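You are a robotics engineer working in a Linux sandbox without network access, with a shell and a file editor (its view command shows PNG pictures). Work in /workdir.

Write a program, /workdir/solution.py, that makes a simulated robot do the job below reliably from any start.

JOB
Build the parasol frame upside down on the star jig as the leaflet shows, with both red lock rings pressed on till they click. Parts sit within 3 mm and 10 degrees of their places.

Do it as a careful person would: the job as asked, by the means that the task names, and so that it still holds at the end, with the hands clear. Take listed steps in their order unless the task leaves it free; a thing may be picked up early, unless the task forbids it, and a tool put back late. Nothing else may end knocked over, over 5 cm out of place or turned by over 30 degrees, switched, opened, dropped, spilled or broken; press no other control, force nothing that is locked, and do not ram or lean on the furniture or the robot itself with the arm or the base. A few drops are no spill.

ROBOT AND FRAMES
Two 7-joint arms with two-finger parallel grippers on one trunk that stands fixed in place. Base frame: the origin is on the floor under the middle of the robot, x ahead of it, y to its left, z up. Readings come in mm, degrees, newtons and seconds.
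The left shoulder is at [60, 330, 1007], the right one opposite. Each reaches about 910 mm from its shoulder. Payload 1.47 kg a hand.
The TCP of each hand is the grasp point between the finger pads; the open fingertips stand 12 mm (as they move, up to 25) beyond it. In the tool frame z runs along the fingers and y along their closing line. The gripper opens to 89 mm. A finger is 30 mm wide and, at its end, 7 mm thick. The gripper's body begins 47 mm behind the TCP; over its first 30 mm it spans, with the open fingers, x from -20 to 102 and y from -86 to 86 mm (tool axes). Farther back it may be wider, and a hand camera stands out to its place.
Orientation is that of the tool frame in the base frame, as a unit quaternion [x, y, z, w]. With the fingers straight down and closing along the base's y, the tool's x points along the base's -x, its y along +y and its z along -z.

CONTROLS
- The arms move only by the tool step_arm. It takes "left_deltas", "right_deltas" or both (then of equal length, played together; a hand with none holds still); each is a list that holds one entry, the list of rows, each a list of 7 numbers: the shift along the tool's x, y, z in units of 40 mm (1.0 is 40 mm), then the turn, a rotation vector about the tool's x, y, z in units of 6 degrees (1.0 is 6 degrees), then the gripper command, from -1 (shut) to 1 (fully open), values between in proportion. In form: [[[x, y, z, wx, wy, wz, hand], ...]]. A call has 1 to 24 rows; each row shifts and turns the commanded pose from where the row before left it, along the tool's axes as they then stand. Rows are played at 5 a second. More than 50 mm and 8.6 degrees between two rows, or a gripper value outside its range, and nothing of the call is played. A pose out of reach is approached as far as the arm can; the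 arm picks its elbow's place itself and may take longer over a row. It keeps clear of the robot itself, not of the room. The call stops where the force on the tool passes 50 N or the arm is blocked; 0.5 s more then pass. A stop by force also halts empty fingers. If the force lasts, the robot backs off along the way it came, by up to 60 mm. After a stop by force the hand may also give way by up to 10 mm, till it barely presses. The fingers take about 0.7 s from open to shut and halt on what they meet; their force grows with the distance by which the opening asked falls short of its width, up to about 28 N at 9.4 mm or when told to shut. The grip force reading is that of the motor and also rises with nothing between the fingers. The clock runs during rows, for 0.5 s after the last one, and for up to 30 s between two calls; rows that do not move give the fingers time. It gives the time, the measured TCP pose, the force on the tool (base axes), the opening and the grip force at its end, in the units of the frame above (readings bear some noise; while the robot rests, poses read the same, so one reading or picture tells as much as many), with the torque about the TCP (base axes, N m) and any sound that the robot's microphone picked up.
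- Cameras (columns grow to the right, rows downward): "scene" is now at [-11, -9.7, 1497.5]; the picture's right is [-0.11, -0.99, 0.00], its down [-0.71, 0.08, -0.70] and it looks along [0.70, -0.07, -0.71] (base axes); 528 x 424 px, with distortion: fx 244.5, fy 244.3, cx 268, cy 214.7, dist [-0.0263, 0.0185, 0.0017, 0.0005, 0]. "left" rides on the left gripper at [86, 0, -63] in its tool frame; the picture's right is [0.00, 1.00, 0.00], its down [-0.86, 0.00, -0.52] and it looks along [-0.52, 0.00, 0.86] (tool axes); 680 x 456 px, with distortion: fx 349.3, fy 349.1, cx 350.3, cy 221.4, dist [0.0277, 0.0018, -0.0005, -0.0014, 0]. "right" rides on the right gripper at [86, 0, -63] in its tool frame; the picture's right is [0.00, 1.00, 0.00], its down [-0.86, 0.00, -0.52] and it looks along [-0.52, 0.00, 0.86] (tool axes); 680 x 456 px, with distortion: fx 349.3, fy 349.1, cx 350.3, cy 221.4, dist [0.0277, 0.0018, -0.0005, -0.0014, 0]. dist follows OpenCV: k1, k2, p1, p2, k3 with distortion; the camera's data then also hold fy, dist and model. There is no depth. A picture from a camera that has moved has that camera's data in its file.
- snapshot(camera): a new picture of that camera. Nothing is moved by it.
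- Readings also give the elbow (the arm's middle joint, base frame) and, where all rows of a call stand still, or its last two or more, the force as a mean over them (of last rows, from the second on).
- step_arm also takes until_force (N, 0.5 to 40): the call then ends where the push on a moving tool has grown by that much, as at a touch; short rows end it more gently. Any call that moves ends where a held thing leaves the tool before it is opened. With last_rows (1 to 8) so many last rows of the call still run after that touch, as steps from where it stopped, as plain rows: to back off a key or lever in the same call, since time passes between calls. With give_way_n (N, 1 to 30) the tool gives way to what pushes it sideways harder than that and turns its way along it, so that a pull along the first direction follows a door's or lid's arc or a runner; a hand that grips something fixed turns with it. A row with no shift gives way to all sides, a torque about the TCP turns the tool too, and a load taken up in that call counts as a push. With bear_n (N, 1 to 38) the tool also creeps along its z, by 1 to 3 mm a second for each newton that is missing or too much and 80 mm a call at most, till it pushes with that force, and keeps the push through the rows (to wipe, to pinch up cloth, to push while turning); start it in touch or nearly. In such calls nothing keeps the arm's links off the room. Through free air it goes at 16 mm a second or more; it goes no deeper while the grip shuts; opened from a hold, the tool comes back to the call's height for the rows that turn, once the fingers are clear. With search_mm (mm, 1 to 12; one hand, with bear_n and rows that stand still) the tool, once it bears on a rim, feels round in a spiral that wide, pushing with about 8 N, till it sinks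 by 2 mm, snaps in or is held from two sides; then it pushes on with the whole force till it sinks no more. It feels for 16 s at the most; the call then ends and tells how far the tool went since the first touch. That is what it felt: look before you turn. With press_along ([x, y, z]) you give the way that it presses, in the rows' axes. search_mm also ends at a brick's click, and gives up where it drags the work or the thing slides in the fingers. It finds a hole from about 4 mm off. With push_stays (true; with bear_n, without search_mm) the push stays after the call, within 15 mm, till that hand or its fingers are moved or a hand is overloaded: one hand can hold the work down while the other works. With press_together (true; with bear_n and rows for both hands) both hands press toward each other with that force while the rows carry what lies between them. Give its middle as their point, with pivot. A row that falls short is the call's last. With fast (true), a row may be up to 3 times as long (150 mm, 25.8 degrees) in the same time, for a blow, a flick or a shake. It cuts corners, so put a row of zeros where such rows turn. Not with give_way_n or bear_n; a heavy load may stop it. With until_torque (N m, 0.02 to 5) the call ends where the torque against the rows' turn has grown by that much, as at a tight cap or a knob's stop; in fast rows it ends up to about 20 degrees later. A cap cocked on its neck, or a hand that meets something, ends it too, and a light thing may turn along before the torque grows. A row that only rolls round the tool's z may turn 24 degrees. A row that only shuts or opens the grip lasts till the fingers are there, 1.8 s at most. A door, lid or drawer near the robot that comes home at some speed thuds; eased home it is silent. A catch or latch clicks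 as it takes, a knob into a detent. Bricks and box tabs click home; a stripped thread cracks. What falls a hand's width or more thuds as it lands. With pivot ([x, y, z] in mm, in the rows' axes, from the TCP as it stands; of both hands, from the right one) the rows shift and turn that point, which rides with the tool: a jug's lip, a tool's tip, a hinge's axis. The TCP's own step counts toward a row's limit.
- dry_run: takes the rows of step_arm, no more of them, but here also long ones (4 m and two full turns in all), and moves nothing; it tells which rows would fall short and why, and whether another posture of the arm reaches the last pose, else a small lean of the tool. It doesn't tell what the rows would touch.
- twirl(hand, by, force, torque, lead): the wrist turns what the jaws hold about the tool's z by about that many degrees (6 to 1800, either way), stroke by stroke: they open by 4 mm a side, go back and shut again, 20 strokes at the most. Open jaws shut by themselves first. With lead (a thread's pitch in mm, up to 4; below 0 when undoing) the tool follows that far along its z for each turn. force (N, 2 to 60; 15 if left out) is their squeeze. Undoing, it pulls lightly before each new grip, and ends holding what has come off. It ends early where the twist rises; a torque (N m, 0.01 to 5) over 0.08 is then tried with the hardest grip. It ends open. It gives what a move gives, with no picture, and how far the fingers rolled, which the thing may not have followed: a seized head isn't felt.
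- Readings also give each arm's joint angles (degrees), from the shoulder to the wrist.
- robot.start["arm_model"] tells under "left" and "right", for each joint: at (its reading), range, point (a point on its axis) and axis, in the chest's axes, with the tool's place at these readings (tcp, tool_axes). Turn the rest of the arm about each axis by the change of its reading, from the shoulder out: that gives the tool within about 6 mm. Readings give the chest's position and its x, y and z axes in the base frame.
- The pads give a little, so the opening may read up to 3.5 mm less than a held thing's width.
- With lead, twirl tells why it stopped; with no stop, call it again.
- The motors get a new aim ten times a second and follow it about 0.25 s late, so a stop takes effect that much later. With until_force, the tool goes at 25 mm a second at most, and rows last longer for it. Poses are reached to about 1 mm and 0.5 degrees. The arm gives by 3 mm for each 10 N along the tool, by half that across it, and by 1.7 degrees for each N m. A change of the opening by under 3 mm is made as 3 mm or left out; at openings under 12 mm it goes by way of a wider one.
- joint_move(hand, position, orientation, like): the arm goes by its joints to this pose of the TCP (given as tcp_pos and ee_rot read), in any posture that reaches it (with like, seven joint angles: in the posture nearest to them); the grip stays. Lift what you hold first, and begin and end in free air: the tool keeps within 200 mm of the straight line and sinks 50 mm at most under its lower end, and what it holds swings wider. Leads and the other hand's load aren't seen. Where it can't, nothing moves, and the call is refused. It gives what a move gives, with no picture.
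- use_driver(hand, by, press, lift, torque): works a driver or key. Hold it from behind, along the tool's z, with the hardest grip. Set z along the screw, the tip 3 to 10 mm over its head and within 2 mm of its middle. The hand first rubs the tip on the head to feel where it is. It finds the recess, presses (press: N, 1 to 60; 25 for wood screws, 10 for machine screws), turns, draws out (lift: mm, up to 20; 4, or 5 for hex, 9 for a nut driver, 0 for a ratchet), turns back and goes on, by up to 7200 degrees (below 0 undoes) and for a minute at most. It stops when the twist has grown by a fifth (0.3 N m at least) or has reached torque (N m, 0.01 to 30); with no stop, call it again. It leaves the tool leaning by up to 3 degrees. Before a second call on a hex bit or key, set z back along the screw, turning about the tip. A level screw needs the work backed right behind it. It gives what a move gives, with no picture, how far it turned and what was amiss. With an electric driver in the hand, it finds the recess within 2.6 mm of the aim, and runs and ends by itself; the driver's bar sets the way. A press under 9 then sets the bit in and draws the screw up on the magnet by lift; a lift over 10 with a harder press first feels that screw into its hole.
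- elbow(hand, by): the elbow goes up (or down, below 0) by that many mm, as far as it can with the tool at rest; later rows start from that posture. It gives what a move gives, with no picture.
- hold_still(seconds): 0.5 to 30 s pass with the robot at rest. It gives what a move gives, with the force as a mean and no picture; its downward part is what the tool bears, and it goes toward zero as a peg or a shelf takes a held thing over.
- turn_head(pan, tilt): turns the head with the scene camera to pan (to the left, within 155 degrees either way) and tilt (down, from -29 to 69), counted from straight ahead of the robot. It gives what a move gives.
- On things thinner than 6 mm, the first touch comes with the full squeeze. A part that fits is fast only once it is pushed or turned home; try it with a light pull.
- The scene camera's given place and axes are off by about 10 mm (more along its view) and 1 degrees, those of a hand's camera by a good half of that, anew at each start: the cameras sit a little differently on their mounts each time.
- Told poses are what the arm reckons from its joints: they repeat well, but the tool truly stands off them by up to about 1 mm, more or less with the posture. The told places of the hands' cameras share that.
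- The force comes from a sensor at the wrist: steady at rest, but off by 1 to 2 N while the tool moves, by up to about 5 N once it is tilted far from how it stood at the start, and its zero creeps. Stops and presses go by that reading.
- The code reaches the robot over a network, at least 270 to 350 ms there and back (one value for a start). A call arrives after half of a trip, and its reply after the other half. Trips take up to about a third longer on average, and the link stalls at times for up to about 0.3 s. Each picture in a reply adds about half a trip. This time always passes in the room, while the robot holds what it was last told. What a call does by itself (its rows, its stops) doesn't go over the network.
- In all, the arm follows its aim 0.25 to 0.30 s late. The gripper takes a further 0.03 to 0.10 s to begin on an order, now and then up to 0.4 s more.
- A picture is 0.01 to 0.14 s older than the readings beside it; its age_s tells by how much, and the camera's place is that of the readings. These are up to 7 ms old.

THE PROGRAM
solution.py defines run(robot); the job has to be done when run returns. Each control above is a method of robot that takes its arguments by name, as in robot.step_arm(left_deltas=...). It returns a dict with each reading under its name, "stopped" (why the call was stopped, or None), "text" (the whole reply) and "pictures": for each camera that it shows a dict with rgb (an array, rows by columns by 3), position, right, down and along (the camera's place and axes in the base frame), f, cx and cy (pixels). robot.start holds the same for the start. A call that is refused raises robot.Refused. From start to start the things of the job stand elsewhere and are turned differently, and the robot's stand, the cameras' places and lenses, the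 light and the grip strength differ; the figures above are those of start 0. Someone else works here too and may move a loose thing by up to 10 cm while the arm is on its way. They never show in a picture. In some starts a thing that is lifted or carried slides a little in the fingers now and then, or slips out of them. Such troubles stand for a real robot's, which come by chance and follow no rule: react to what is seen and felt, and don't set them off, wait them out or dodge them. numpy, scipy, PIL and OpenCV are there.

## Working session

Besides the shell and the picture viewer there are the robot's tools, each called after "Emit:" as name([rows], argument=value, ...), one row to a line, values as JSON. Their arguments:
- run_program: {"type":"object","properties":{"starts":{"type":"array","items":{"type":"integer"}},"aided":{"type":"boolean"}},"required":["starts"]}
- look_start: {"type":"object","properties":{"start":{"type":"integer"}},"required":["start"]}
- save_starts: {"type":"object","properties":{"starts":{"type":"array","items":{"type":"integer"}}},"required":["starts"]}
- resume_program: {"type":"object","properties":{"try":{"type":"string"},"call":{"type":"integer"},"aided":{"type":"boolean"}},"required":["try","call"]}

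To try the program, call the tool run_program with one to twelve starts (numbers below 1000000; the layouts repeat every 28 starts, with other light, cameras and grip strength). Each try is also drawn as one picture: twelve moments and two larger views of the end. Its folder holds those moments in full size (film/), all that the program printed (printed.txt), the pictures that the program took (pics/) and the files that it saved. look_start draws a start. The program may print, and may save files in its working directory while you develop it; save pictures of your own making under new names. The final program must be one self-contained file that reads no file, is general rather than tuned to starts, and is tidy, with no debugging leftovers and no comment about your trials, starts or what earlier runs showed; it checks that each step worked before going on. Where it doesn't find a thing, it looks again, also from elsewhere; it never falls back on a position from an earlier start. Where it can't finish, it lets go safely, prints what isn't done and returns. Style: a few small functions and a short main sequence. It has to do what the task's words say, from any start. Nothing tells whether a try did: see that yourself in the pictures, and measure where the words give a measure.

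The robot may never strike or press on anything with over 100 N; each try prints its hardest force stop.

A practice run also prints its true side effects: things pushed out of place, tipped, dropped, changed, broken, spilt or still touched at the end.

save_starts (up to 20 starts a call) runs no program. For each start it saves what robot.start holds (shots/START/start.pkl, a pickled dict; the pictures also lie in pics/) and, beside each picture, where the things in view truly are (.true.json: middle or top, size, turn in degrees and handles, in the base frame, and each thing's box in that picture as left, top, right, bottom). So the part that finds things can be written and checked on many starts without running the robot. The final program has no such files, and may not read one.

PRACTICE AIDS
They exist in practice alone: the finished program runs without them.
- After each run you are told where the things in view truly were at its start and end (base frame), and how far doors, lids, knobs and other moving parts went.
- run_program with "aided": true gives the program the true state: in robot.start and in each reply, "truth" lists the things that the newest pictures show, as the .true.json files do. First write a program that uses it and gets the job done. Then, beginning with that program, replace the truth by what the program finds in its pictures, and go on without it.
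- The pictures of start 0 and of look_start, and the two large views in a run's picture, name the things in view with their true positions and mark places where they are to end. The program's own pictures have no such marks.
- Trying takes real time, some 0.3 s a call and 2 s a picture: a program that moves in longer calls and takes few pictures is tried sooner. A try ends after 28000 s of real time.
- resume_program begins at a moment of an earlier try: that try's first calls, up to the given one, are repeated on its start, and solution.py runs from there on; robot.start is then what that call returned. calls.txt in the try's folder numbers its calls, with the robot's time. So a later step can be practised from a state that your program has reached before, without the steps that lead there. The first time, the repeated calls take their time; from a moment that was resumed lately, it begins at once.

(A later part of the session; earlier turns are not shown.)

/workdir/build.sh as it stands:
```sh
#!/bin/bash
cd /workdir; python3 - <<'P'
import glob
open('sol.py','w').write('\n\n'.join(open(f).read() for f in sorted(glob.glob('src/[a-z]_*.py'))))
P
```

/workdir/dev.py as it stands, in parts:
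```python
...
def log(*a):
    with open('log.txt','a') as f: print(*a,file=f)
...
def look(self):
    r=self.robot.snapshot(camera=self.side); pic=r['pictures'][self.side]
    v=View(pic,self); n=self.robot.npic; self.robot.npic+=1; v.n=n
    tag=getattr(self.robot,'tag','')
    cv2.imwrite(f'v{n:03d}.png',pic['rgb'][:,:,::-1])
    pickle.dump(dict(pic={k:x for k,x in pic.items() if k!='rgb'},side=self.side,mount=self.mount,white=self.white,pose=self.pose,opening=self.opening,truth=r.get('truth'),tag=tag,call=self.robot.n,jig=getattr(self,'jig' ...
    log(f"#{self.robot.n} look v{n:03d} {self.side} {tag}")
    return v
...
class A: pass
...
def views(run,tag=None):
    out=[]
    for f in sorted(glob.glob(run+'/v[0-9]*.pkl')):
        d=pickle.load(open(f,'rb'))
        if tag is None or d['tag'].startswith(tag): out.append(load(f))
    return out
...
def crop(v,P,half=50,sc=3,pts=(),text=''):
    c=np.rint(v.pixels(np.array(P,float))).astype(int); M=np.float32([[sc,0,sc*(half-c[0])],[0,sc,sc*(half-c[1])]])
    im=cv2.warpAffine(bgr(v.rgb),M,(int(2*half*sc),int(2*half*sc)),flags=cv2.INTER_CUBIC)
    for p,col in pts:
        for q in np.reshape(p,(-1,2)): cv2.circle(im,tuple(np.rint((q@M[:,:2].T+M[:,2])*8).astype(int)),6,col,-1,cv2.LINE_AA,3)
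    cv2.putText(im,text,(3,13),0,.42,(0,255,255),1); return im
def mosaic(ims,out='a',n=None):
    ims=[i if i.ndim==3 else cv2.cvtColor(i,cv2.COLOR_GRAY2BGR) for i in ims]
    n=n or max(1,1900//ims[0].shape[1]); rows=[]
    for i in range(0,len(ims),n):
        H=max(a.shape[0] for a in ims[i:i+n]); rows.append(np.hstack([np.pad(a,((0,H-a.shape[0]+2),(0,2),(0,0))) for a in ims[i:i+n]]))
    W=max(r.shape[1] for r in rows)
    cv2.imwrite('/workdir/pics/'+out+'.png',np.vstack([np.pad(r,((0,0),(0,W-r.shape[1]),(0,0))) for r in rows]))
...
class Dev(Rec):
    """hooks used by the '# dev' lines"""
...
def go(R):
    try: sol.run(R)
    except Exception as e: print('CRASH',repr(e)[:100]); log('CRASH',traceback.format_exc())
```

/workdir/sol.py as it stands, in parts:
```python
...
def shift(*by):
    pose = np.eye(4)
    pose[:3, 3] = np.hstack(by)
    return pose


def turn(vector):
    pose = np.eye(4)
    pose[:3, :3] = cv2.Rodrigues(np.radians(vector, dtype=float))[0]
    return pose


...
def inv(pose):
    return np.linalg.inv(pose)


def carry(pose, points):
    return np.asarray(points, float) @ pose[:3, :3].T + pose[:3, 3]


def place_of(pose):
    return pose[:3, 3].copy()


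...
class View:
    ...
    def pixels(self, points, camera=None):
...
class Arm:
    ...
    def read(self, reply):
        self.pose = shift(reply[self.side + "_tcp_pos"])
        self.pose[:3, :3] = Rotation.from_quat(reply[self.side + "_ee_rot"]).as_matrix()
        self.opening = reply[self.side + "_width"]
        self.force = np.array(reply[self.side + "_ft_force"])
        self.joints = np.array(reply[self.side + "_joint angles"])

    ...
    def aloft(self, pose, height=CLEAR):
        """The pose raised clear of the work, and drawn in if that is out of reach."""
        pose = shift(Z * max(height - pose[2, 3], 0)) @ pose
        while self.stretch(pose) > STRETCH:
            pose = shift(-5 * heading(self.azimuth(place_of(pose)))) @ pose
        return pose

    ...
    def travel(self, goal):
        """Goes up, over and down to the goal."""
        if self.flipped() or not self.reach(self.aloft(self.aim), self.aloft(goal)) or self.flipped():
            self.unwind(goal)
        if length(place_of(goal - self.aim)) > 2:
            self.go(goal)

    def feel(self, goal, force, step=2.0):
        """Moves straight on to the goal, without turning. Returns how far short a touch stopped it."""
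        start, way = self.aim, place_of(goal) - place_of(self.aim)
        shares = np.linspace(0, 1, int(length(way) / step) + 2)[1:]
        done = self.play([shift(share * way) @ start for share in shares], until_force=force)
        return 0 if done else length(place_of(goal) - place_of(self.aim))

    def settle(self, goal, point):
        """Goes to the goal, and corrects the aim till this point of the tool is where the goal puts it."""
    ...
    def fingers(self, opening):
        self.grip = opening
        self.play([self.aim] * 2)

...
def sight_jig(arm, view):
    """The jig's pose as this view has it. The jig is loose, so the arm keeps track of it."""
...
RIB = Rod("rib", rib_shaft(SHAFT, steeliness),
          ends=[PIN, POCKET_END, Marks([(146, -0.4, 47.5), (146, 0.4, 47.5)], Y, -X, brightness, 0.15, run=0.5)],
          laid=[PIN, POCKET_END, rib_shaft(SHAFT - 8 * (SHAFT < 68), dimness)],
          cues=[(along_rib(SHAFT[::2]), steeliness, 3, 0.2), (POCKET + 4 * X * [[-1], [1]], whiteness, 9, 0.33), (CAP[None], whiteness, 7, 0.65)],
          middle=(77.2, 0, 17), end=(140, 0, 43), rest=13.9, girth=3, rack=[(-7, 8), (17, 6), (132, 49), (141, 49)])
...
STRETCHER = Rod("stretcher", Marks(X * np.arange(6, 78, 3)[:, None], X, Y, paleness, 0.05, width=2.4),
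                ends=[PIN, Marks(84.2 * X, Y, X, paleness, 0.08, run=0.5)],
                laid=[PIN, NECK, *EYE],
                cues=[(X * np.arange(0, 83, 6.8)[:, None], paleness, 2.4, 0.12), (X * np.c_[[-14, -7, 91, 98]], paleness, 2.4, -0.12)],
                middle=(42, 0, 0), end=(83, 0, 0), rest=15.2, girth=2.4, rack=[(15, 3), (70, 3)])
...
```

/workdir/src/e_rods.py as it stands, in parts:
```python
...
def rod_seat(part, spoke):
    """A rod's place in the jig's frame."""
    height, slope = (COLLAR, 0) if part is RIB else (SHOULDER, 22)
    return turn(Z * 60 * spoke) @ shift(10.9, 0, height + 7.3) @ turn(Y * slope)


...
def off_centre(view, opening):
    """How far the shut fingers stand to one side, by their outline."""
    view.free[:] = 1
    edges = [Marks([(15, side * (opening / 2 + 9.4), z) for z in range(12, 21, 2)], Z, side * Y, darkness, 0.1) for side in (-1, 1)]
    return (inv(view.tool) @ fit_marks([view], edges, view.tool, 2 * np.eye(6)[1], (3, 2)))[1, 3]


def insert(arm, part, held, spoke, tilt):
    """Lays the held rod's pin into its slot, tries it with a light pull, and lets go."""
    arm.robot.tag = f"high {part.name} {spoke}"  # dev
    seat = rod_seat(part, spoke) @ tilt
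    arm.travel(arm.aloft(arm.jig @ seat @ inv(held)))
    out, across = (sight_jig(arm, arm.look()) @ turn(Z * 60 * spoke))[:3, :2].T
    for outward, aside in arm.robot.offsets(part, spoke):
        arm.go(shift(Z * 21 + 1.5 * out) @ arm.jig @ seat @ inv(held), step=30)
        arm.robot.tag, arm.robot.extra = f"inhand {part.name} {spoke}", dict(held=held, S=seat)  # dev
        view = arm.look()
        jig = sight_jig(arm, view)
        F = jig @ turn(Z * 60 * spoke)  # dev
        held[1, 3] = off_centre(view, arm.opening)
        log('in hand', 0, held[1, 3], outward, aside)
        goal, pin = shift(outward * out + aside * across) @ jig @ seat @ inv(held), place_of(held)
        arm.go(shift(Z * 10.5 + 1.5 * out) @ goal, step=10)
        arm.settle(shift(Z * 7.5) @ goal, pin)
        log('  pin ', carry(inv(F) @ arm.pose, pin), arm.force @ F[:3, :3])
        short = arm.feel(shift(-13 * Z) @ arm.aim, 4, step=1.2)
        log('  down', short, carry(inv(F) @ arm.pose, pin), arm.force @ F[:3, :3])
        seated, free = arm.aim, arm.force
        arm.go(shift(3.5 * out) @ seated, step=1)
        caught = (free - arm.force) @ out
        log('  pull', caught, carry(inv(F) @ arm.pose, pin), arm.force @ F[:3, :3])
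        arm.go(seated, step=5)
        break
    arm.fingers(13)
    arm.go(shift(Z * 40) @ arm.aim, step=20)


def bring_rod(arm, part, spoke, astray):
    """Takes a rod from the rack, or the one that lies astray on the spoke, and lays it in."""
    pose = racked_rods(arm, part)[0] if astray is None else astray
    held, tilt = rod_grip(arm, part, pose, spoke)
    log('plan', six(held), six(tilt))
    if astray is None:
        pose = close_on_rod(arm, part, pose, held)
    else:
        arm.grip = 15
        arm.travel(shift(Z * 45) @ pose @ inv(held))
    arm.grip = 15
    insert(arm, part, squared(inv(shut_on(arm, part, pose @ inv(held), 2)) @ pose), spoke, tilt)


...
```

```bash
cd /workdir && cat src/d_rods.py; cat t_stat.py; cat summ.py; ls runs | tail -30
```

```text
# ---------------------------------------------------------------- seeing ribs and stretchers

def steeliness(rgb):
    """High on a rib's dark grey, against wood, green and light grey alike."""
    return np.log(np.sqrt(rgb[..., 2] + 0.1) / (rgb[..., :2].max(-1) + 0.1))


def paleness(rgb):
    """High on white and silver, and nothing on wood, lit or not."""
    return rgb[..., 2] - 0.6 * rgb[..., 0]


def whiteness(rgb):
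    return rgb.min(-1)


def along_rib(x):
    """Points on the middle line of a rib."""
    return np.stack([x, 0 * x, x ** 2 / 455], -1)


class Rod:
    """A rib or a stretcher. Its frame lies in its T-pin, with x along it and y along the pin, as it rests in its rack.

    shaft and ends are its marks in the rack, laid those on the jig. Its cues are (points, shade, width, contrast):
    where streaks of that width show or, with a contrast below 0, do not. rack holds the tops of what stands about it there.
    """

    def __init__(self, name, shaft, ends, laid, cues, middle, end, rest, girth, rack):
        self.name, self.shaft, self.ends, self.marks, self.laid, self.cues = name, shaft, ends, [shaft] + ends, laid, cues
        self.middle, self.end, self.rest, self.girth = np.array(middle), np.array(end), rest, girth
        self.rack = [(x, y, z) for x, z in rack for y in (-7, 7)]


def rib_shaft(x, shade):
    return Marks(along_rib(x), unit(along_rib(x + 1) - along_rib(x)), Y, shade, 0.1, width=3)


SHAFT = np.r_[26:68:4.0, 90:143:4.0]
POCKET, CAP = np.array([76.7, 0, 23.5]), np.array([149.4, 0, 49.4])
PIN = Marks([(0, -2.5, 0), (0, 2.5, 0)], Y, X, paleness, 0.05, width=1.6, run=0.5)
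POCKET_END = Marks(POCKET + 6 * X, Y, X, brightness, 0.1, width=1.2, run=1)
RIB = Rod("rib", rib_shaft(SHAFT, steeliness),
          ends=[PIN, POCKET_END, Marks([(146, -0.4, 47.5), (146, 0.4, 47.5)], Y, -X, brightness, 0.15, run=0.5)],
          laid=[PIN, POCKET_END, rib_shaft(SHAFT - 8 * (SHAFT < 68), dimness)],
          cues=[(along_rib(SHAFT[::2]), steeliness, 3, 0.2), (POCKET + 4 * X * [[-1], [1]], whiteness, 9, 0.33), (CAP[None], whiteness, 7, 0.65)],
          middle=(77.2, 0, 17), end=(140, 0, 43), rest=13.9, girth=3, rack=[(-7, 8), (17, 6), (132, 49), (141, 49)])
NECK = Marks(X * np.c_[[3, 5, 7, 9]], X, Y, paleness, 0.08, width=2.4, run=1)
EYE = [Marks(83 * X, along, across, brightness, 0.08, width=2, run=0.3) for along, across in ((X, Y), (Y, X))]
STRETCHER = Rod("stretcher", Marks(X * np.arange(6, 78, 3)[:, None], X, Y, paleness, 0.05, width=2.4),
                ends=[PIN, Marks(84.2 * X, Y, X, paleness, 0.08, run=0.5)],
                laid=[PIN, NECK, *EYE],
                cues=[(X * np.arange(0, 83, 6.8)[:, None], paleness, 2.4, 0.12), (X * np.c_[[-14, -7, 91, 98]], paleness, 2.4, -0.12)],
                middle=(42, 0, 0), end=(83, 0, 0), rest=15.2, girth=2.4, rack=[(15, 3), (70, 3)])


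def spot_rods(view, part, stance):
    """Rough poses of what looks like the part, when it lies as the stance has it but for its place and its yaw."""
    below = np.r_[view.camera[:2, 3], carry(stance, part.middle)[2]]
    rgb, cues = view.plan(below, 300, 1)[0], []
    for points, shade, width, contrast in part.cues:
        image = blur(np.nan_to_num(shade(rgb), nan=np.nanmedian(shade(rgb))), width / 6)
        streaks = cv2.dilate(cv2.morphologyEx(image, cv2.MORPH_TOPHAT, np.ones((int(width) * 2 + 1,) * 2)), np.ones((3, 3)))
        image = blur(np.clip(2 * streaks / contrast - np.sign(contrast) + (contrast < 0), 0, 1).astype(np.float32), 1)
        cues.append((image, (points - part.middle) @ stance[:3, :3].T))

    def seen(image, offset):
        """The image where a point at this offset from the part's middle shows, for each place of that middle."""
        zoom = 1 / (1 - offset[2] / (view.camera[2, 3] - below[2]))
        return cv2.warpAffine(image, np.c_[2 * zoom * np.eye(2), 300 + zoom * (offset[:2] - 280)], best.shape, flags=cv2.WARP_INVERSE_MAP)

    best, yaws = np.zeros((2, 281, 281), np.float32)
    for yaw in range(0, 360, 2):
        score = np.prod([sum(seen(image, offset) for offset in carry(turn(Z * yaw), offsets)) / len(offsets) for image, offsets in cues], 0)
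        yaws[score > best], best = yaw, np.maximum(best, score)
    poses = []
    for row, column in sorted(np.argwhere((best > 0.4) & (best == cv2.dilate(best, np.ones((5, 5))))), key=lambda at: -best[tuple(at)]):
        pose = shift(below + [2 * column - 280, 2 * row - 280, 0]) @ turn(Z * yaws[row, column])
        if all(length(place_of(pose - other)) > 12 for other in poses):
            poses.append(pose)
    lie = shift(-place_of(stance)) @ stance @ shift(-part.middle)
    return [[pose @ turn(Z * way) @ lie for way in ([0] if part is RIB else [0, 180])] for pose in poses[:12]]


def match(view, part, pose):
    """The share of the part's shaft, and of its ends, that the view shows at this pose."""
    return (agreeing(view, pose, [part.shaft]) / len(part.shaft.points),
            agreeing(view, pose, part.ends, 1.2) / sum(len(marks.points) for marks in part.ends))


def shown(view, part, pose):
    shaft, ends = match(view, part, pose)
    return shaft > 0.6 and ends > 0.35


def find_rods(view, part, level):
    """The poses of the parts of this kind that rest in the view."""
    found = []
    for ways in spot_rods(view, part, shift(Z * level)):
        poses = [fit_marks([view], part.marks, pose, [4, 4, 0, 0, 0, 6], (5, 3, 2)) for pose in ways]
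        pose = max(poses, key=lambda pose: sum(match(view, part, pose)))
        if shown(view, part, pose):
            found.append(pose)
    return found
import sys,re,glob,numpy as np
np.set_printoptions(precision=2,suppress=True,linewidth=170)
def nums(l): return [float(x) for x in re.findall(r'-?\d+\.?\d*(?:e-?\d+)?',l)]
for d in sys.argv[1:]:
    rows=[];cur={}
    for l in open(d+'/log.txt'):
        if 'look' in l and 'inhand' in l: cur={'tag':l.split('inhand')[1].strip()}
        elif l.startswith('in hand'): cur['ih']=nums(l)
        elif l.startswith('  down'): cur['down']=nums(l)
        elif l.startswith('  pull'): cur['pull']=nums(l)
        elif l.startswith('on_spoke') and 'pull' in cur and 'on' not in cur: cur['on']=nums(l); rows.append(cur)
    for kind in ('rib','stretcher'):
        r=[c for c in rows if c['tag'].startswith(kind)]
        if not r: continue
        print(d[5:],kind[:3],'ihx',' '.join(f"{c['ih'][0]:5.1f}" for c in r),'| ihy',' '.join(f"{c['ih'][1]:4.1f}" for c in r),'| onx',' '.join(f"{c['on'][0]:4.1f}" for c in r),'| pull',' '.join(f"{c['pull'][0]:4.1f}" for c in r))
import json,sys,glob,pickle
for s in range(28):
    try: t=json.load(open(f'shots/{s}/pics/000_scene.true.json'))
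    except: continue
    d=pickle.load(open(f'shots/{s}/start.pkl','rb'))
    print('==',s,d['left_tcp_pos'],d['right_tcp_pos'],d['head pan, tilt'], d['chest position'])
    th={}
    for cam in ('scene','left','right'):
        for x in json.load(open(f'shots/{s}/pics/000_{cam}.true.json'))['things']:
            th[(x['name'],tuple(x['centre']))]=x
    seen={}
    for k,x in th.items():
        seen[x['name']]=seen.get(x['name'],0)+1
        if x['name'].endswith(('rib','stretcher')) and seen[x['name']] not in (1,6): continue
        print('  ',x['name'],x['centre'],x['size'],x['yaw'],x['tilt'],x['foot_top_z'], {k:v for k,v in x.items() if k not in ('name','centre','size','yaw','tilt','foot_top_z','box')} or '')
021_start25
021_start6
022_start6
023_start6
024_start10
024_start13
024_start16
024_start18
024_start2
024_start23
024_start25
024_start27
024_start5
024_start9
025_start0
025_start10
026_start1
026_start11
026_start12
026_start13
026_start14
026_start15
026_start3
026_start4
026_start5
026_start7
026_start8
026_start9
027_start1
027_start12
```

```bash
cd /workdir && python3 - <<'P'
s=open('src/e_rods.py').read()
s=s.replace("opening / 2 + 9.4","opening / 2 + 6.8")
a=s.index('def insert('); b=s.index('def bring_rod(')
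new='''def hooked(arm, out):
    """Whether the held rod's pin withstands a light pull outwards."""
    seated, free = arm.aim, arm.force
    arm.go(shift(3.5 * out) @ seated, step=1)
    pull = (free - arm.force) @ out
    log('  pull', pull)
    arm.go(seated, step=5)
    return pull > 2.3


def insert(arm, part, held, spoke, tilt):
    """Lays the held rod's pin into its slot and lets go. A stretcher's pin is shifted about till it is hooked."""
    arm.robot.tag = f"high {part.name} {spoke}"  # dev
    seat = rod_seat(part, spoke) @ tilt
    arm.travel(arm.aloft(arm.jig @ seat @ inv(held)))
    out, across = (sight_jig(arm, arm.look()) @ turn(Z * 60 * spoke))[:3, :2].T
    for aside in (0 * out, -2 * out, 2 * out, 1.5 * across, -1.5 * across, -4 * out, 4 * out, 0 * out):
        arm.go(shift(Z * 21 + 1.5 * out) @ arm.jig @ seat @ inv(held), step=30)
        arm.robot.tag, arm.robot.extra = f"inhand {part.name} {spoke}", dict(held=held, S=seat)  # dev
        view = arm.look()
        jig = sight_jig(arm, view)
        F = jig @ turn(Z * 60 * spoke)  # dev
        held[1, 3] = off_centre(view, arm.opening)
        log('in hand', 0, held[1, 3], aside @ F[:3, :3])
        goal = shift(aside) @ jig @ seat @ inv(held)
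        arm.go(shift(Z * 10.5 + 1.5 * out) @ goal, step=10)
        arm.settle(shift(Z * 7.5) @ goal, place_of(held))
        log('  pin ', carry(inv(F) @ arm.pose, place_of(held)), arm.force @ F[:3, :3])
        arm.feel(shift(-13 * Z) @ arm.aim, 4, step=1.2)
        log('  down', 0, carry(inv(F) @ arm.pose, place_of(held)), arm.force @ F[:3, :3])
        if part is RIB or hooked(arm, out):
            break
    arm.fingers(13)
    arm.go(shift(Z * 40) @ arm.aim, step=20)


'''
s=s[:a]+new+s[b:]
open('src/e_rods.py','w').write(s)
P
./build.sh
cat > solution.py <<'P'
import sys; sys.path.insert(0,'/workdir')
from dev import *
def run(robot):
    go(Dev(robot))
P
python3 -c "import dev"
```

```text
(no output)
```

Emit:
run_program(starts=[1,3,4,7,8,12], aided=true)

```text
start 1: the program ran to its end; ended at 1409 s after 690 calls; force stops 0; side effects: none; picture: runs/028_start1/film.png
truly, at the start (base frame, mm): star jig middle [565.0, -65.0, 797.0], turned -90.0 degrees; wide notch middle [436.0, 311.0, 759.0], turned 59.0 degrees; wide runner middle [426.0, -471.0, 758.0], turned 50.0 degrees; curved rib middle [563.0, 311.0, 785.0], turned 7.0 degrees; silver stretcher middle [562.0, -269.0, 761.0], turned 2.0 degrees; curved rib middle [566.0, 286.0, 785.0], turned 7.0 degrees; silver stretcher middle [562.0, -295.0, 761.0], turned 2.0 degrees; curved rib middle [569.0, 260.0, 785.0], turned 7.0 degrees; silver stretcher middle [563.0, -321.0, 761.0], turned 2.0 degrees; curved rib middle [573.0, 234.0, 785.0], turned 7.0 degrees; silver stretcher middle [564.0, -347.0, 761.0], turned 2.0 degrees; curved rib middle [576.0, 208.0, 785.0], turned 7.0 degrees; silver stretcher middle [565.0, -373.0, 761.0], turned 2.0 degrees; curved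 rib middle [579.0, 182.0, 785.0], turned 7.0 degrees; silver stretcher middle [566.0, -399.0, 761.0], turned 2.0 degrees; red lock ring middle [443.0, 248.0, 753.0], turned 73.0 degrees
truly, at the end (base frame, mm): star jig middle [565.0, -65.0, 797.0], turned -90.0 degrees; wide notch middle [565.0, -65.0, 770.0], turned -31.0 degrees; wide runner middle [565.0, -65.0, 826.0], turned 152.0 degrees; curved rib middle [639.0, -108.0, 793.0], turned -29.0 degrees; silver stretcher middle [607.0, -41.0, 800.0], turned 30.0 degrees; curved rib middle [565.0, -151.0, 793.0], turned -90.0 degrees; silver stretcher middle [565.0, -17.0, 800.0], turned 90.0 degrees; curved rib middle [491.0, -107.0, 792.0], turned -150.0 degrees; silver stretcher middle [523.0, -41.0, 800.0], turned 150.0 degrees; curved rib middle [492.0, -23.0, 792.0], turned 150.0 degrees; silver stretcher middle [564.0, -348.0, 761.0], turned 2.0 degrees; curved rib middle [565.0, 20.0, 792.0], turned 90.0 degrees; silver stretcher middle [565.0, -374.0, 761.0], turned 2.0 degrees; curved rib middle [639.0, -23.0, 792.0], turned 30.0 degrees; silver stretcher middle [566.0, -400.0, 761.0], turned 2.0 degrees; red lock ring middle [565.0, -65.0, 775.0], turned 0.0 degrees
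runner: the right arm finds no way to [559. -68. 904.]
Stopped at stretcher: no attempt worked. Not done: stretcher 3, stretcher 4, stretcher 5, stretcher 6, ring on the runner, locking the runner

start 3: the program ran to its end; ended at 1830 s after 923 calls; force stops 0; side effects: none; picture: runs/028_start3/film.png
truly, at the start (base frame, mm): star jig middle [565.0, -115.0, 797.0], turned -90.0 degrees; wide notch middle [449.0, 206.0, 759.0], turned -90.0 degrees; wide runner middle [438.0, -409.0, 767.0], turned -128.0 degrees; curved rib middle [574.0, 232.0, 785.0], turned 0.0 degrees; silver stretcher middle [567.0, -365.0, 761.0], turned -19.0 degrees; curved rib middle [574.0, 206.0, 785.0], turned 0.0 degrees; silver stretcher middle [559.0, -389.0, 761.0], turned -19.0 degrees; curved rib middle [575.0, 180.0, 785.0], turned 0.0 degrees; silver stretcher middle [550.0, -414.0, 761.0], turned -19.0 degrees; curved rib middle [575.0, 154.0, 785.0], turned 0.0 degrees; silver stretcher middle [542.0, -439.0, 761.0], turned -19.0 degrees; curved rib middle [575.0, 128.0, 785.0], turned 0.0 degrees; silver stretcher middle [534.0, -463.0, 761.0], turned -19.0 degrees; curved rib middle [575.0, 102.0, 785.0], turned 0.0 degrees; silver stretcher middle [525.0, -488.0, 761.0], turned -19.0 degrees; red lock ring middle [565.0, 210.0, 753.0], turned -113.0 degrees
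truly, at the end (base frame, mm): star jig middle [565.0, -115.0, 797.0], turned -90.0 degrees; wide notch middle [565.0, -115.0, 770.0], turned -87.0 degrees; wide runner middle [565.0, -115.0, 826.0], turned -147.0 degrees; curved rib middle [639.0, -157.0, 792.0], turned -30.0 degrees; silver stretcher middle [606.0, -90.0, 800.0], turned 30.0 degrees; curved rib middle [565.0, -200.0, 792.0], turned -90.0 degrees; silver stretcher middle [564.0, -66.0, 800.0], turned 90.0 degrees; curved rib middle [491.0, -158.0, 792.0], turned -150.0 degrees; silver stretcher middle [520.0, -89.0, 803.0], turned 149.0 degrees; curved rib middle [490.0, -71.0, 793.0], turned 150.0 degrees; silver stretcher middle [542.0, -439.0, 761.0], turned -19.0 degrees; curved rib middle [564.0, -29.0, 792.0], turned 90.0 degrees; silver stretcher middle [533.0, -463.0, 761.0], turned -19.0 degrees; curved rib middle [638.0, -72.0, 792.0], turned 30.0 degrees; silver stretcher middle [525.0, -488.0, 761.0], turned -19.0 degrees; red lock ring middle [565.0, -115.0, 775.0], turned -87.0 degrees
ring: the left arm finds no way to [ 558. -110.  895.]
stretcher: the fingers are empty
stretcher: the fingers are empty
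Stopped at stretcher: no attempt worked. Not done: stretcher 3, stretcher 4, stretcher 5, stretcher 6, ring on the runner, locking the runner

start 4: the program ran to its end; ended at 1108 s after 578 calls; force stops 0; side effects: none; picture: runs/028_start4/film.png
truly, at the start (base frame, mm): star jig middle [515.0, -65.0, 797.0], turned -90.0 degrees; wide notch middle [351.0, 175.0, 750.0], turned -161.0 degrees; wide runner middle [339.0, -421.0, 758.0], turned -64.0 degrees; curved rib middle [525.0, 290.0, 785.0], turned 0.0 degrees; silver stretcher middle [571.0, -322.0, 761.0], turned -16.0 degrees; curved rib middle [525.0, 264.0, 785.0], turned 0.0 degrees; silver stretcher middle [564.0, -347.0, 761.0], turned -16.0 degrees; curved rib middle [525.0, 238.0, 785.0], turned 0.0 degrees; silver stretcher middle [557.0, -372.0, 761.0], turned -16.0 degrees; curved rib middle [525.0, 212.0, 785.0], turned 0.0 degrees; silver stretcher middle [551.0, -397.0, 761.0], turned -16.0 degrees; curved rib middle [525.0, 186.0, 785.0], turned 0.0 degrees; silver stretcher middle [544.0, -422.0, 761.0], turned -16.0 degrees; curved rib middle [525.0, 160.0, 785.0], turned 0.0 degrees; silver stretcher middle [537.0, -447.0, 761.0], turned -16.0 degrees; red lock ring middle [524.0, 174.0, 753.0], turned 110.0 degrees
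truly, at the end (base frame, mm): star jig middle [515.0, -65.0, 797.0], turned -90.0 degrees; wide notch middle [515.0, -65.0, 770.0], turned -90.0 degrees; wide runner middle [515.0, -65.0, 826.0], turned 86.0 degrees; curved rib middle [589.0, -107.0, 792.0], turned -30.0 degrees; silver stretcher middle [549.0, -44.0, 805.0], turned 30.0 degrees; curved rib middle [515.0, -150.0, 792.0], turned -90.0 degrees; silver stretcher middle [564.0, -347.0, 761.0], turned -16.0 degrees; curved rib middle [442.0, -108.0, 792.0], turned -150.0 degrees; silver stretcher middle [557.0, -372.0, 761.0], turned -16.0 degrees; curved rib middle [441.0, -22.0, 792.0], turned 150.0 degrees; silver stretcher middle [551.0, -397.0, 761.0], turned -16.0 degrees; curved rib middle [515.0, 20.0, 792.0], turned 90.0 degrees; silver stretcher middle [544.0, -422.0, 761.0], turned -16.0 degrees; curved rib middle [589.0, -22.0, 793.0], turned 30.0 degrees; silver stretcher middle [537.0, -447.0, 761.0], turned -16.0 degrees; red lock ring middle [515.0, -65.0, 775.0], turned 133.0 degrees
stretcher: the fingers are empty
stretcher: the fingers are empty
Stopped at stretcher: no attempt worked. Not done: stretcher 1, stretcher 2, stretcher 3, stretcher 4, stretcher 5, stretcher 6, ring on the runner, locking the runner

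start 7: the program ran to its end; ended at 1244 s after 617 calls; force stops 0; side effects: none; picture: runs/028_start7/film.png
truly, at the start (base frame, mm): star jig middle [615.0, -65.0, 797.0], turned -90.0 degrees; wide notch middle [451.0, 327.0, 750.0], turned -169.0 degrees; wide runner middle [534.0, -463.0, 758.0], turned 72.0 degrees; curved rib middle [622.0, 269.0, 785.0], turned -3.0 degrees; silver stretcher middle [633.0, -272.0, 761.0], turned 2.0 degrees; curved rib middle [621.0, 243.0, 785.0], turned -3.0 degrees; silver stretcher middle [634.0, -298.0, 761.0], turned 2.0 degrees; curved rib middle [619.0, 217.0, 785.0], turned -3.0 degrees; silver stretcher middle [635.0, -324.0, 761.0], turned 2.0 degrees; curved rib middle [618.0, 191.0, 785.0], turned -3.0 degrees; silver stretcher middle [636.0, -350.0, 761.0], turned 2.0 degrees; curved rib middle [616.0, 165.0, 785.0], turned -3.0 degrees; silver stretcher middle [637.0, -376.0, 761.0], turned 2.0 degrees; curved rib middle [615.0, 139.0, 785.0], turned -3.0 degrees; silver stretcher middle [638.0, -402.0, 761.0], turned 2.0 degrees; red lock ring middle [626.0, 252.0, 753.0], turned -141.0 degrees
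truly, at the end (base frame, mm): star jig middle [615.0, -65.0, 797.0], turned -90.0 degrees; wide notch middle [616.0, -65.0, 770.0], turned 94.0 degrees; wide runner middle [615.0, -65.0, 826.0], turned 161.0 degrees; curved rib middle [690.0, -107.0, 792.0], turned -30.0 degrees; silver stretcher middle [656.0, -39.0, 800.0], turned 29.0 degrees; curved rib middle [616.0, -150.0, 792.0], turned -91.0 degrees; silver stretcher middle [614.0, -17.0, 800.0], turned 89.0 degrees; curved rib middle [542.0, -108.0, 792.0], turned -150.0 degrees; silver stretcher middle [573.0, -42.0, 800.0], turned 148.0 degrees; curved rib middle [542.0, -23.0, 792.0], turned 150.0 degrees; silver stretcher middle [636.0, -350.0, 761.0], turned 2.0 degrees; curved rib middle [615.0, 20.0, 792.0], turned 90.0 degrees; silver stretcher middle [637.0, -376.0, 761.0], turned 2.0 degrees; curved rib middle [689.0, -22.0, 792.0], turned 30.0 degrees; silver stretcher middle [638.0, -402.0, 761.0], turned 2.0 degrees; red lock ring middle [616.0, -65.0, 775.0], turned -158.0 degrees
stretcher: the fingers are empty
Stopped at stretcher: no attempt worked. Not done: stretcher 3, stretcher 4, stretcher 5, stretcher 6, ring on the runner, locking the runner

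start 8: the program ran to its end; ended at 2129 s after 1093 calls; force stops 0; side effects: none; picture: runs/028_start8/film.png
truly, at the start (base frame, mm): star jig middle [515.0, -15.0, 797.0], turned -90.0 degrees; wide notch middle [392.0, 377.0, 752.0], turned 88.0 degrees; wide runner middle [430.0, -404.0, 763.0], turned 150.0 degrees; curved rib middle [525.0, 340.0, 785.0], turned 0.0 degrees; silver stretcher middle [531.0, -233.0, 761.0], turned 5.0 degrees; curved rib middle [525.0, 314.0, 785.0], turned 0.0 degrees; silver stretcher middle [533.0, -259.0, 761.0], turned 5.0 degrees; curved rib middle [525.0, 288.0, 785.0], turned 0.0 degrees; silver stretcher middle [535.0, -285.0, 761.0], turned 5.0 degrees; curved rib middle [525.0, 262.0, 785.0], turned 0.0 degrees; silver stretcher middle [538.0, -311.0, 761.0], turned 5.0 degrees; curved rib middle [525.0, 236.0, 785.0], turned 0.0 degrees; silver stretcher middle [540.0, -337.0, 761.0], turned 5.0 degrees; curved rib middle [525.0, 210.0, 785.0], turned 0.0 degrees; silver stretcher middle [542.0, -363.0, 761.0], turned 5.0 degrees; red lock ring middle [351.0, 200.0, 744.0], turned 72.0 degrees
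truly, at the end (base frame, mm): star jig middle [515.0, -15.0, 797.0], turned -90.0 degrees; wide notch middle [515.0, -14.0, 770.0], turned -30.0 degrees; wide runner middle [515.0, -15.0, 826.0], turned -88.0 degrees; curved rib middle [589.0, -57.0, 792.0], turned -30.0 degrees; silver stretcher middle [557.0, 9.0, 800.0], turned 30.0 degrees; curved rib middle [516.0, -100.0, 792.0], turned -90.0 degrees; silver stretcher middle [515.0, 34.0, 800.0], turned 90.0 degrees; curved rib middle [442.0, -57.0, 792.0], turned -150.0 degrees; silver stretcher middle [473.0, 9.0, 800.0], turned 150.0 degrees; curved rib middle [441.0, 28.0, 792.0], turned 150.0 degrees; silver stretcher middle [473.0, -39.0, 800.0], turned -150.0 degrees; curved rib middle [515.0, 71.0, 793.0], turned 90.0 degrees; silver stretcher middle [515.0, -63.0, 800.0], turned -90.0 degrees; curved rib middle [589.0, 28.0, 792.0], turned 30.0 degrees; silver stretcher middle [542.0, -363.0, 761.0], turned 5.0 degrees; red lock ring middle [515.0, -14.0, 775.0], turned -168.0 degrees
Stopped at stretcher: no attempt worked. Not done: stretcher 5, stretcher 6, ring on the runner, locking the runner

start 12: the program ran to its end; ended at 1317 s after 642 calls; force stops 0; side effects: none; picture: runs/028_start12/film.png
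truly, at the start (base frame, mm): star jig middle [565.0, 35.0, 797.0], turned -90.0 degrees; wide notch middle [402.0, 360.0, 750.0], turned -37.0 degrees; wide runner middle [407.0, -345.0, 762.0], turned -113.0 degrees; curved rib middle [575.0, 390.0, 785.0], turned 0.0 degrees; silver stretcher middle [584.0, -225.0, 761.0], turned -13.0 degrees; curved rib middle [575.0, 364.0, 785.0], turned 0.0 degrees; silver stretcher middle [579.0, -250.0, 761.0], turned -13.0 degrees; curved rib middle [575.0, 338.0, 785.0], turned 0.0 degrees; silver stretcher middle [573.0, -275.0, 761.0], turned -13.0 degrees; curved rib middle [575.0, 312.0, 785.0], turned 0.0 degrees; silver stretcher middle [567.0, -301.0, 761.0], turned -13.0 degrees; curved rib middle [575.0, 286.0, 785.0], turned 0.0 degrees; silver stretcher middle [561.0, -326.0, 761.0], turned -13.0 degrees; curved rib middle [575.0, 260.0, 785.0], turned 0.0 degrees; silver stretcher middle [556.0, -351.0, 761.0], turned -13.0 degrees; red lock ring middle [450.0, 285.0, 753.0], turned -90.0 degrees
truly, at the end (base frame, mm): star jig middle [565.0, 35.0, 797.0], turned -90.0 degrees; wide notch middle [565.0, 35.0, 770.0], turned -146.0 degrees; wide runner middle [565.0, 35.0, 826.0], turned 24.0 degrees; curved rib middle [639.0, -7.0, 792.0], turned -30.0 degrees; silver stretcher middle [607.0, 59.0, 800.0], turned 32.0 degrees; curved rib middle [566.0, -50.0, 792.0], turned -90.0 degrees; silver stretcher middle [566.0, 83.0, 800.0], turned 92.0 degrees; curved rib middle [491.0, -8.0, 792.0], turned -150.0 degrees; silver stretcher middle [520.0, 60.0, 803.0], turned 149.0 degrees; curved rib middle [490.0, 77.0, 793.0], turned 150.0 degrees; curved rib middle [564.0, 120.0, 792.0], turned 90.0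 degrees; curved rib middle [638.0, 78.0, 792.0], turned 30.0 degrees; red lock ring middle [565.0, 35.0, 775.0], turned -146.0 degrees; red lock ring middle [461.0, -200.0, 753.0], turned 179.0 degrees; curved rib holder middle [544.0, 326.0, 775.0], turned -90.0 degrees; stretcher holder middle [552.0, -284.0, 752.0], turned -103.0 degrees
ring: the left arm finds no way to [557.  39. 897.]
stretcher: the fingers are empty
Stopped at stretcher: no attempt worked. Not done: stretcher 3, stretcher 4, stretcher 5, stretcher 6, ring on the runner, locking the runner
```

```bash
cd /workdir; for s in 1 7 8; do echo == $s; sed -n '/RES runner/,$p' runs/028_start$s/log.txt | grep -E 'RES|TROUBLE|CRASH|pull|on_spoke|in hand|down' | cut -c1-150 | head -70; done
```

```text
== 1
RES runner [([565.0, -65.0, 826.0], 149.0, 0, [808.0, 844.0])] hubs [0, -1]
in hand 0 0.5793114462134099 [0. 0. 0.]
  down 0 [11.13 -0.02 68.76] [-0.82 -0.22  0.1 ]
  pull 8.24149089647189
on_spoke [-0.61 -0.34  4.98 -1.21  3.49 14.12] [0.75]
on_spoke [ 0.26 -0.38  0.95 -0.09  3.44  7.62] [0.88 0.62]
on_spoke [ 0.08 -0.34  0.92 -0.29  3.56  7.72] [0.88 0.62 0.62]
in hand 0 0.37802694370503787 [0. 0. 0.]
  down 0 [11.69 -0.   70.51] [-0.69 -0.41  0.4 ]
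  pull 1.385013644544912
in hand 0 0.22390264532003812 [-2. -0. -0.]
  down 0 [ 8.87  0.11 74.88] [ 0.54 -0.08  1.2 ]
  pull 1.3932252368410445
in hand 0 0.18055345662980926 [2. 0. 0.]
  down 0 [13.98  0.02 74.03] [-0.76  0.09 -0.1 ]
  pull 4.07612219317575
on_spoke [-1.43  0.89 -0.28 -1.58 -4.1  -0.18] [0.88]
on_spoke [-1.69  0.51  0.87 -1.69  0.22  0.91] [1.   0.75]
RES stretcher 1 [48.   0.8 53.9] [783.0, 817.0] 0 21 hubs [3, 5]
in hand 0 0.8508944115480972 [0. 0. 0.]
  down 0 [10.75  0.96 68.02] [-0.9 -0.3  0.7]
  pull 4.199596873811689
on_spoke [0.49 0.67 0.12 0.48 1.41 0.01] [1.]
on_spoke [ 0.29  0.99  0.7  -0.06 -3.08  7.17] [1.   0.75]
on_spoke [ 0.13  0.99  0.73 -0.22 -3.03  7.14] [1.   0.75 0.62]
in hand 0 0.8496368324258583 [0. 0. 0.]
  down 0 [10.51 -0.19 70.1 ] [-0.1 -0.3  0.5]
  pull 3.099808090591398
on_spoke [-1.39 -0.19  0.08 -1.39 -0.2   0.71] [1.]
on_spoke [-1.17 -0.23 -0.79 -2.38  0.48 13.32] [0.88 0.62]
on_spoke [-1.34 -0.11  0.48 -1.35  0.73  0.59] [1.   0.62 1.  ]
RES stretcher 2 [47.3  0.7 53.9] [783.0, 817.0] 0 21 hubs [-5, 0]
in hand 0 0.7160674229954509 [0. 0. 0.]
  down 0 [10.49 -0.06 67.92] [-0.06  0.31  0.7 ]
  pull 3.480547150709023
on_spoke [ 0.17  0.39  0.05  0.05 -3.83 -1.06] [0.88]
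on_spoke [ 0.22  0.11 -0.66 -0.92 -0.45 13.06] [0.88 1.  ]
on_spoke [ 0.06  0.35 -0.01 -0.33 -3.08  7.31] [0.88 0.88 0.88]
in hand 0 1.0728569171832305 [0. 0. 0.]
  down 0 [11.41 -0.76 70.15] [ 0.16  0.32 -0.3 ]
  pull 3.629959518793906
on_spoke [-1.35 -0.41  4.69 -1.95  0.87 14.54] [0.88]
on_spoke [-0.52 -0.23 -0.58 -1.97  0.62 14.81] [0.88 1.  ]
on_spoke [-0.46 -0.18 -0.34 -1.78  0.6  14.36] [0.88 1.   0.88]
in hand 0 0.6808983831168405 [0. 0. 0.]
  down 0 [10.94  0.69 73.56] [ 0.14 -0.04 -0.3 ]
  pull 2.482164471417416
on_spoke [-2.03  0.41  5.08 -2.7  -3.45 14.91] [1.]
on_spoke [-0.7   0.33 -1.12 -2.11  0.15 14.1 ] [0.88 1.  ]
on_spoke [-0.99  0.34 -0.82 -2.59  0.89 15.36] [0.88 1.   1.  ]
in hand 0 0.5382982773093943 [0. 0. 0.]
  down 0 [10.69 -0.73 75.19] [0.52 0.3  0.1 ]
  pull 0.6698468773096888
in hand 0 1.073313149569799 [-2. -0. -0.]
  down 0 [10.17 -0.87 75.39] [ 1.67  0.51 -0.2 ]
  pull 1.7720832265886517
in hand 0 0.6917988615511206 [ 2. -0.  0.]
  down 0 [12.38 -0.49 73.  ] [-0.42  0.33  0.8 ]
  pull 3.2211328464200726
on_spoke [ 0.12  0.08  0.02  0.01  4.41 -0.01] [0.88]
on_spoke [ 0.02 -0.03 -0.39 -1.3   6.05 13.03] [0.75 0.75]
on_spoke [-0.18  0.42  0.08 -1.22  0.97 13.17] [0.88 1.   0.88]
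in hand 0 0.711908754932864 [0. 0. 0.]
  down 0 [10.96 -0.32 72.43] [-0.09 -0.05  0.8 ]
  pull 1.2795695103525984
in hand 0 0.6552276711062746 [-2. -0. -0.]
  down 0 [ 9.52  0.04 75.64] [ 2.79 -0.23  0.  ]
  pull 3.0016244520678925
on_spoke [-1.37  0.47  0.59 -1.52 -4.09  2.37] [0.88]
on_spoke [-1.39  0.09 -0.17 -2.77  1.04 14.89] [0.88 0.88]
== 7
RES runner [([615.0, -65.0, 826.0], 150.0, 0, [808.0, 844.0])] hubs [0, 0]
in hand 0 -0.05064668864002897 [0. 0. 0.]
  down 0 [10.69  0.43 68.73] [ 0.51 -0.52  0.3 ]
  pull 6.790306554255728
on_spoke [-0.09  0.64  0.36 -0.09  0.2   0.98] [1.]
on_spoke [-0.54  0.8   1.54 -1.47 -2.48 13.48] [1.  0.5]
on_spoke [-0.44  0.7   1.05 -1.27 -2.55 12.3 ] [1.  0.5 0.5]
in hand 0 0.12608067979971338 [0. 0. 0.]
  down 0 [10.82  0.01 72.85] [ 0.24 -0.37  1.1 ]
  pull 3.088110873174809
on_spoke [-1.49  0.72 -0.32 -1.6  -3.55 -0.91] [0.88]
on_spoke [-1.82  0.27  1.04 -1.83  1.6   1.29] [0.88 0.62]
RES stretcher 1 [48.9 -0.3 53.6] [783.0, 817.0] 0 21 hubs [-1, 1]
in hand 0 -0.14130523480685042 [0. 0. 0.]
  down 0 [10.41 -0.27 68.16] [-0.1 -0.1  0.8]
  pull 3.6004244280327047
on_spoke [ 0.59 -0.06  0.79  0.58  0.46  2.01] [1.]
on_spoke [ 0.54 -0.14  0.58  0.52  1.19  2.03] [0.88 0.5 ]
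RES stretcher 2 [51.2 -0.3 53.6] [783.0, 817.0] 0 21 hubs [-1, 0]
in hand 0 -0.158182402536994 [0. 0. 0.]
  down 0 [10.54 -0.53 68.6 ] [0.22 0.01 1.  ]
  pull 3.480790335906233
on_spoke [ 0.55 -0.47  0.14  0.42  4.1  -0.3 ] [0.88]
on_spoke [ 0.56 -0.38  0.05 -0.63  3.41 13.57] [1.   0.88]
on_spoke [ 0.43 -0.15  0.16 -0.59  0.65 13.16] [0.88 1.   0.62]
in hand 0 -0.5043199872354478 [0. 0. 0.]
  down 0 [11.49 -0.05 72.36] [ 0.15 -0.26  1.2 ]
  pull 1.9260573255978117
in hand 0 -0.35908719286982205 [-2.  0. -0.]
  down 0 [ 9.35 -0.76 75.96] [ 3.6  -0.23  1.4 ]
  pull 3.821274638404639
on_spoke [-1.16  0.21 -0.28 -1.23  3.59 -0.31] [0.88]
on_spoke [-1.48  0.24  0.34 -1.78  3.5   6.64] [0.88 0.88]
on_spoke [-1.49  0.5   0.07 -2.52  0.71 13.11] [0.88 1.   0.88]
in hand 0 -0.20391969042319147 [0. 0. 0.]
  down 0 [11.4  -0.03 73.38] [-0.06  0.31  1.6 ]
  pull 0.7932653053767642
in hand 0 -0.1836748037061966 [-2.  0. -0.]
  down 0 [10.02 -0.52 76.62] [ 1.18 -0.24  0.7 ]
  pull 1.2528769173799625
in hand 0 -0.23341234182663584 [ 2. -0.  0.]
  down 0 [12.51 -0.11 73.16] [-0.21 -0.24  1.3 ]
  pull 2.829062163576521
on_spoke [ 0.27 -0.58  0.07  0.27 -0.66  0.09] [0.75]
on_spoke [ 0.02 -0.87  0.56 -0.39  3.22  7.68] [0.88 0.88]
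on_spoke [-0.09 -0.83  0.65 -0.46  3.11  7.45] [0.88 0.88 0.62]
in hand 0 -0.01598325064693995 [0. 0. 0.]
  down 0 [10.6  -0.92 70.27] [-0.37 -0.56  1.5 ]
  pull 2.3624806619637444
on_spoke [-0.5  -0.07  0.17 -0.5  -0.26  0.8 ] [1.]
on_spoke [-0.71 -0.35  0.81 -1.08  3.55  7.56] [0.88 0.75]
on_spoke [-0.79 -0.25  1.03 -1.11  3.43  7.32] [0.88 0.75 0.62]
in hand 0 -0.04275358363136661 [0. 0. 0.]
  down 0 [10.57 -0.01 70.4 ] [-0.1  -0.63  0.7 ]
  pull 2.4554216477586275
on_spoke [-0.81 -0.1  -0.19 -0.95  4.72 -0.28] [0.88]
on_spoke [-0.98  0.01  0.23 -2.42  3.79 15.16] [1.   0.75]
on_spoke [-1.02  0.16  0.24 -2.36  1.6  15.01] [0.88 0.88 0.88]
in hand 0 -0.25515021443303 [0. 0. 0.]
  down 0 [11.1  -0.59 77.96] [ 0.39 -0.47  1.7 ]
  pull 0.12390455883888869
in hand 0 -0.21917617812025014 [-2. -0. -0.]
  down 0 [10.03 -0.5  77.34] [ 1.32 -1.09  0.9 ]
  pull 1.2431026581726219
in hand 0 -0.4368759409967993 [2. 0. 0.]
  down 0 [12.38 -0.09 73.61] [-0.27 -0.74  1.3 ]
  pull 3.088906181776813
on_spoke [-0.15 -0.27 -0.03 -0.27  4.24 -0.11] [0.88]
on_spoke [-0.32 -0.15  0.24 -1.33  3.19 12.67] [1.   0.75]
on_spoke [-0.42 -0.13  0.27 -1.39  3.01 12.52] [1.   0.75 0.5 ]
== 8
RES runner [([515.0, -15.0, 826.0], -90.0, 0, [808.0, 844.0])] hubs [0, 0]
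in hand 0 0.18942315818480893 [0. 0. 0.]
  down 0 [11.19  0.   68.86] [-0.3  -0.52  0.7 ]
  pull 4.714763103398734
on_spoke [ 0.06  1.16  0.02 -0.07 -3.49 -0.4 ] [0.88]
on_spoke [-0.08  1.13  1.36 -0.34 -3.35  6.29] [0.88 0.38]
on_spoke [-0.68  0.79  2.19 -0.94  0.26 -4.34] [0.75 0.38 0.62]
in hand 0 -0.036933478004414155 [0. 0. 0.]
  down 0 [11.29 -0.13 70.75] [-0.36 -0.83  0.7 ]
  pull 4.710665006985858
on_spoke [-0.68  0.16 -0.16 -0.78  4.22 -0.33] [0.88]
on_spoke [-1.17  0.26  1.1  -1.42  3.81  6.58] [0.88 0.5 ]
on_spoke [-1.44  0.73  1.31 -1.69 -3.66  6.01] [0.88 0.5  0.62]
in hand 0 0.10661894775597602 [0. 0. 0.]
  down 0 [10.97  0.14 71.23] [-0.   -0.81  1.1 ]
  pull 3.525373692416853
on_spoke [-1.25  0.65 -0.29 -1.37 -3.87 -0.26] [0.88]
on_spoke [-1.42  0.65 -0.24 -2.46 -3.34 12.2 ] [0.88 0.5 ]
on_spoke [-1.69  0.22  1.   -1.7   0.84  1.05] [1.   0.5  0.75]
RES stretcher 1 [49.   1.  53.7] [783.0, 817.0] 0 21 hubs [-4, 0]
in hand 0 -0.42764634794855283 [0. 0. 0.]
  down 0 [11.07 -0.38 68.47] [-0.6 -0.   0.4]
  pull 5.09938430901516
on_spoke [ 0.37 -0.58  0.66  0.36  0.32  1.65] [1.]
on_spoke [ 0.15 -0.82  0.46 -0.23  3.55  7.12] [0.88 0.62]
on_spoke [ 0.14 -0.39  0.83 -0.76 -0.79 12.96] [0.88 0.5  0.88]
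in hand 0 -0.1900983040821984 [0. 0. 0.]
  down 0 [10.88 -0.08 72.72] [-0.8 -0.1  1.9]
  pull 2.0009324713905823
in hand 0 -0.31927086127961957 [-2. -0. -0.]
  down 0 [ 9.38 -0.22 75.03] [ 0.6 -0.4  0.9]
  pull 1.5996993374247854
in hand 0 -0.04959713629114049 [2. 0. 0.]
  down 0 [12.68 -0.3  74.41] [-0.7  0.1  1. ]
  pull 3.19923049210499
on_spoke [-0.68  0.61 -0.16 -0.79 -3.74 -0.36] [0.88]
on_spoke [-0.8   0.22  0.53 -0.81  1.46  1.32] [0.88 0.75]
RES stretcher 2 [49.   0.5 53.7] [783.0, 817.0] 0 21 hubs [-3, 1]
in hand 0 -0.4293136214926676 [0. 0. 0.]
  down 0 [10.01 -0.3  68.75] [-0.25  0.43  1.4 ]
  pull 3.7449054694871284
on_spoke [ 0.21 -0.63  0.05  0.1   3.57 -0.54] [0.88]
on_spoke [-0.07 -0.58 -0.02 -0.45  3.47  6.85] [0.88 0.88]
on_spoke [-0.14 -0.62 -0.13 -0.56  3.6   7.12] [0.88 0.88 0.75]
in hand 0 -0.24231434632881133 [0. 0. 0.]
  down 0 [10.42 -0.16 69.92] [-0.3   0.52  0.7 ]
  pull 2.555367548527587
on_spoke [-0.59 -0.08 -0.13 -0.73  4.64 -0.77] [0.88]
on_spoke [-0.92  0.1   1.   -1.15  2.39  6.71] [0.75 0.62]
on_spoke [-0.82  0.19  0.37 -2.1   1.52 14.8 ] [0.88 1.   0.88]
in hand 0 -0.18135138773828885 [0. 0. 0.]
  down 0 [11.41 -0.41 73.92] [-0.44  0.56  0.8 ]
  pull 1.9328194982232632
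in hand 0 -0.45101196151162526 [-2. -0. -0.]
  down 0 [10.23 -0.08 76.86] [1.44 0.71 0.6 ]
  pull 1.6229501529522659
in hand 0 -0.1784725261634037 [2. 0. 0.]
  down 0 [12.16  0.26 74.29] [-0.06  0.31  1.4 ]
  pull 3.3851379321072574
on_spoke [ 0.18 -0.53  0.05  0.05  4.13 -0.42] [0.88]
on_spoke [-0.03 -0.28  0.39 -1.08  1.35 13.46] [0.88 1.  ]
on_spoke [-0.11 -0.33  0.47 -1.26  2.75 13.9 ] [0.88 0.88 0.5 ]
in hand 0 -0.45690989700736395 [0. 0. 0.]
  down 0 [11.02 -0.46 77.2 ] [-0.21  0.57  1.5 ]
  pull -0.05031364068803748
in hand 0 -0.4545625953514332 [-2. -0. -0.]
  down 0 [ 9.17 -0.21 78.  ] [0.67 0.04 1.5 ]
  pull 0.8689952113790642
in hand 0 -0.5239394949273617 [2. 0. 0.]
  down 0 [12.46  0.36 72.97] [-0.38  1.05  1.2 ]
```

```bash
cd /workdir && cat t_spoke2.py; cat > t_v1.py <<'P'
from dev import *
import sys
ims=[]
for run in sys.argv[1:]:
    vs=views('runs/'+run,'after stretcher')[:6]
    for v in vs:
        k=int(v.d['tag'].split()[-1]); a=A(); a.jig=v.d['jig']; j=sight_jig(a,v)
        S=j@rod_seat(STRETCHER,k)
        ims.append(crop(v,carry(S,45*X),75,2,[(v.pixels(carry(S,[0*X,83*X])),(0,0,255))],v.name[-4:]))
mosaic(ims)
P
python3 t_v1.py 028_start1 028_start7 028_start8
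```

```text
from dev import *
import copy
SH=np.r_[14:68:4.0, 90:135:4.0]
DARK=Marks(along_rib(SH), unit(along_rib(SH + 1) - along_rib(SH)), Y, darkness, 0.15, width=3)
for d in sys.argv[1:]:
    out=[];seen=set()
    for v in views(d,'after rib'):
        k=int(v.d['tag'].split()[-1])
        if k in seen: continue
        seen.add(k)
        a=A(); a.jig=v.d['jig']; jig=sight_jig(a,v)
        for kk in (k,k+1):
            if kk==6: continue
            S=jig@rod_seat(RIB,kk)
            p=fit_marks([v],[DARK]+RIB.ends,S,[4,4,0,0,0,3],(7,4,2))
            e=six(inv(S)@p)
            out.append(f"{e[0]:4.1f},{e[1]:4.1f} {agreeing(v,p,[DARK])}/{agreeing(v,p,RIB.ends,1.2)}" if kk==k else f"({agreeing(v,p,[DARK])})")
    print(d[5:],' '.join(out))
```

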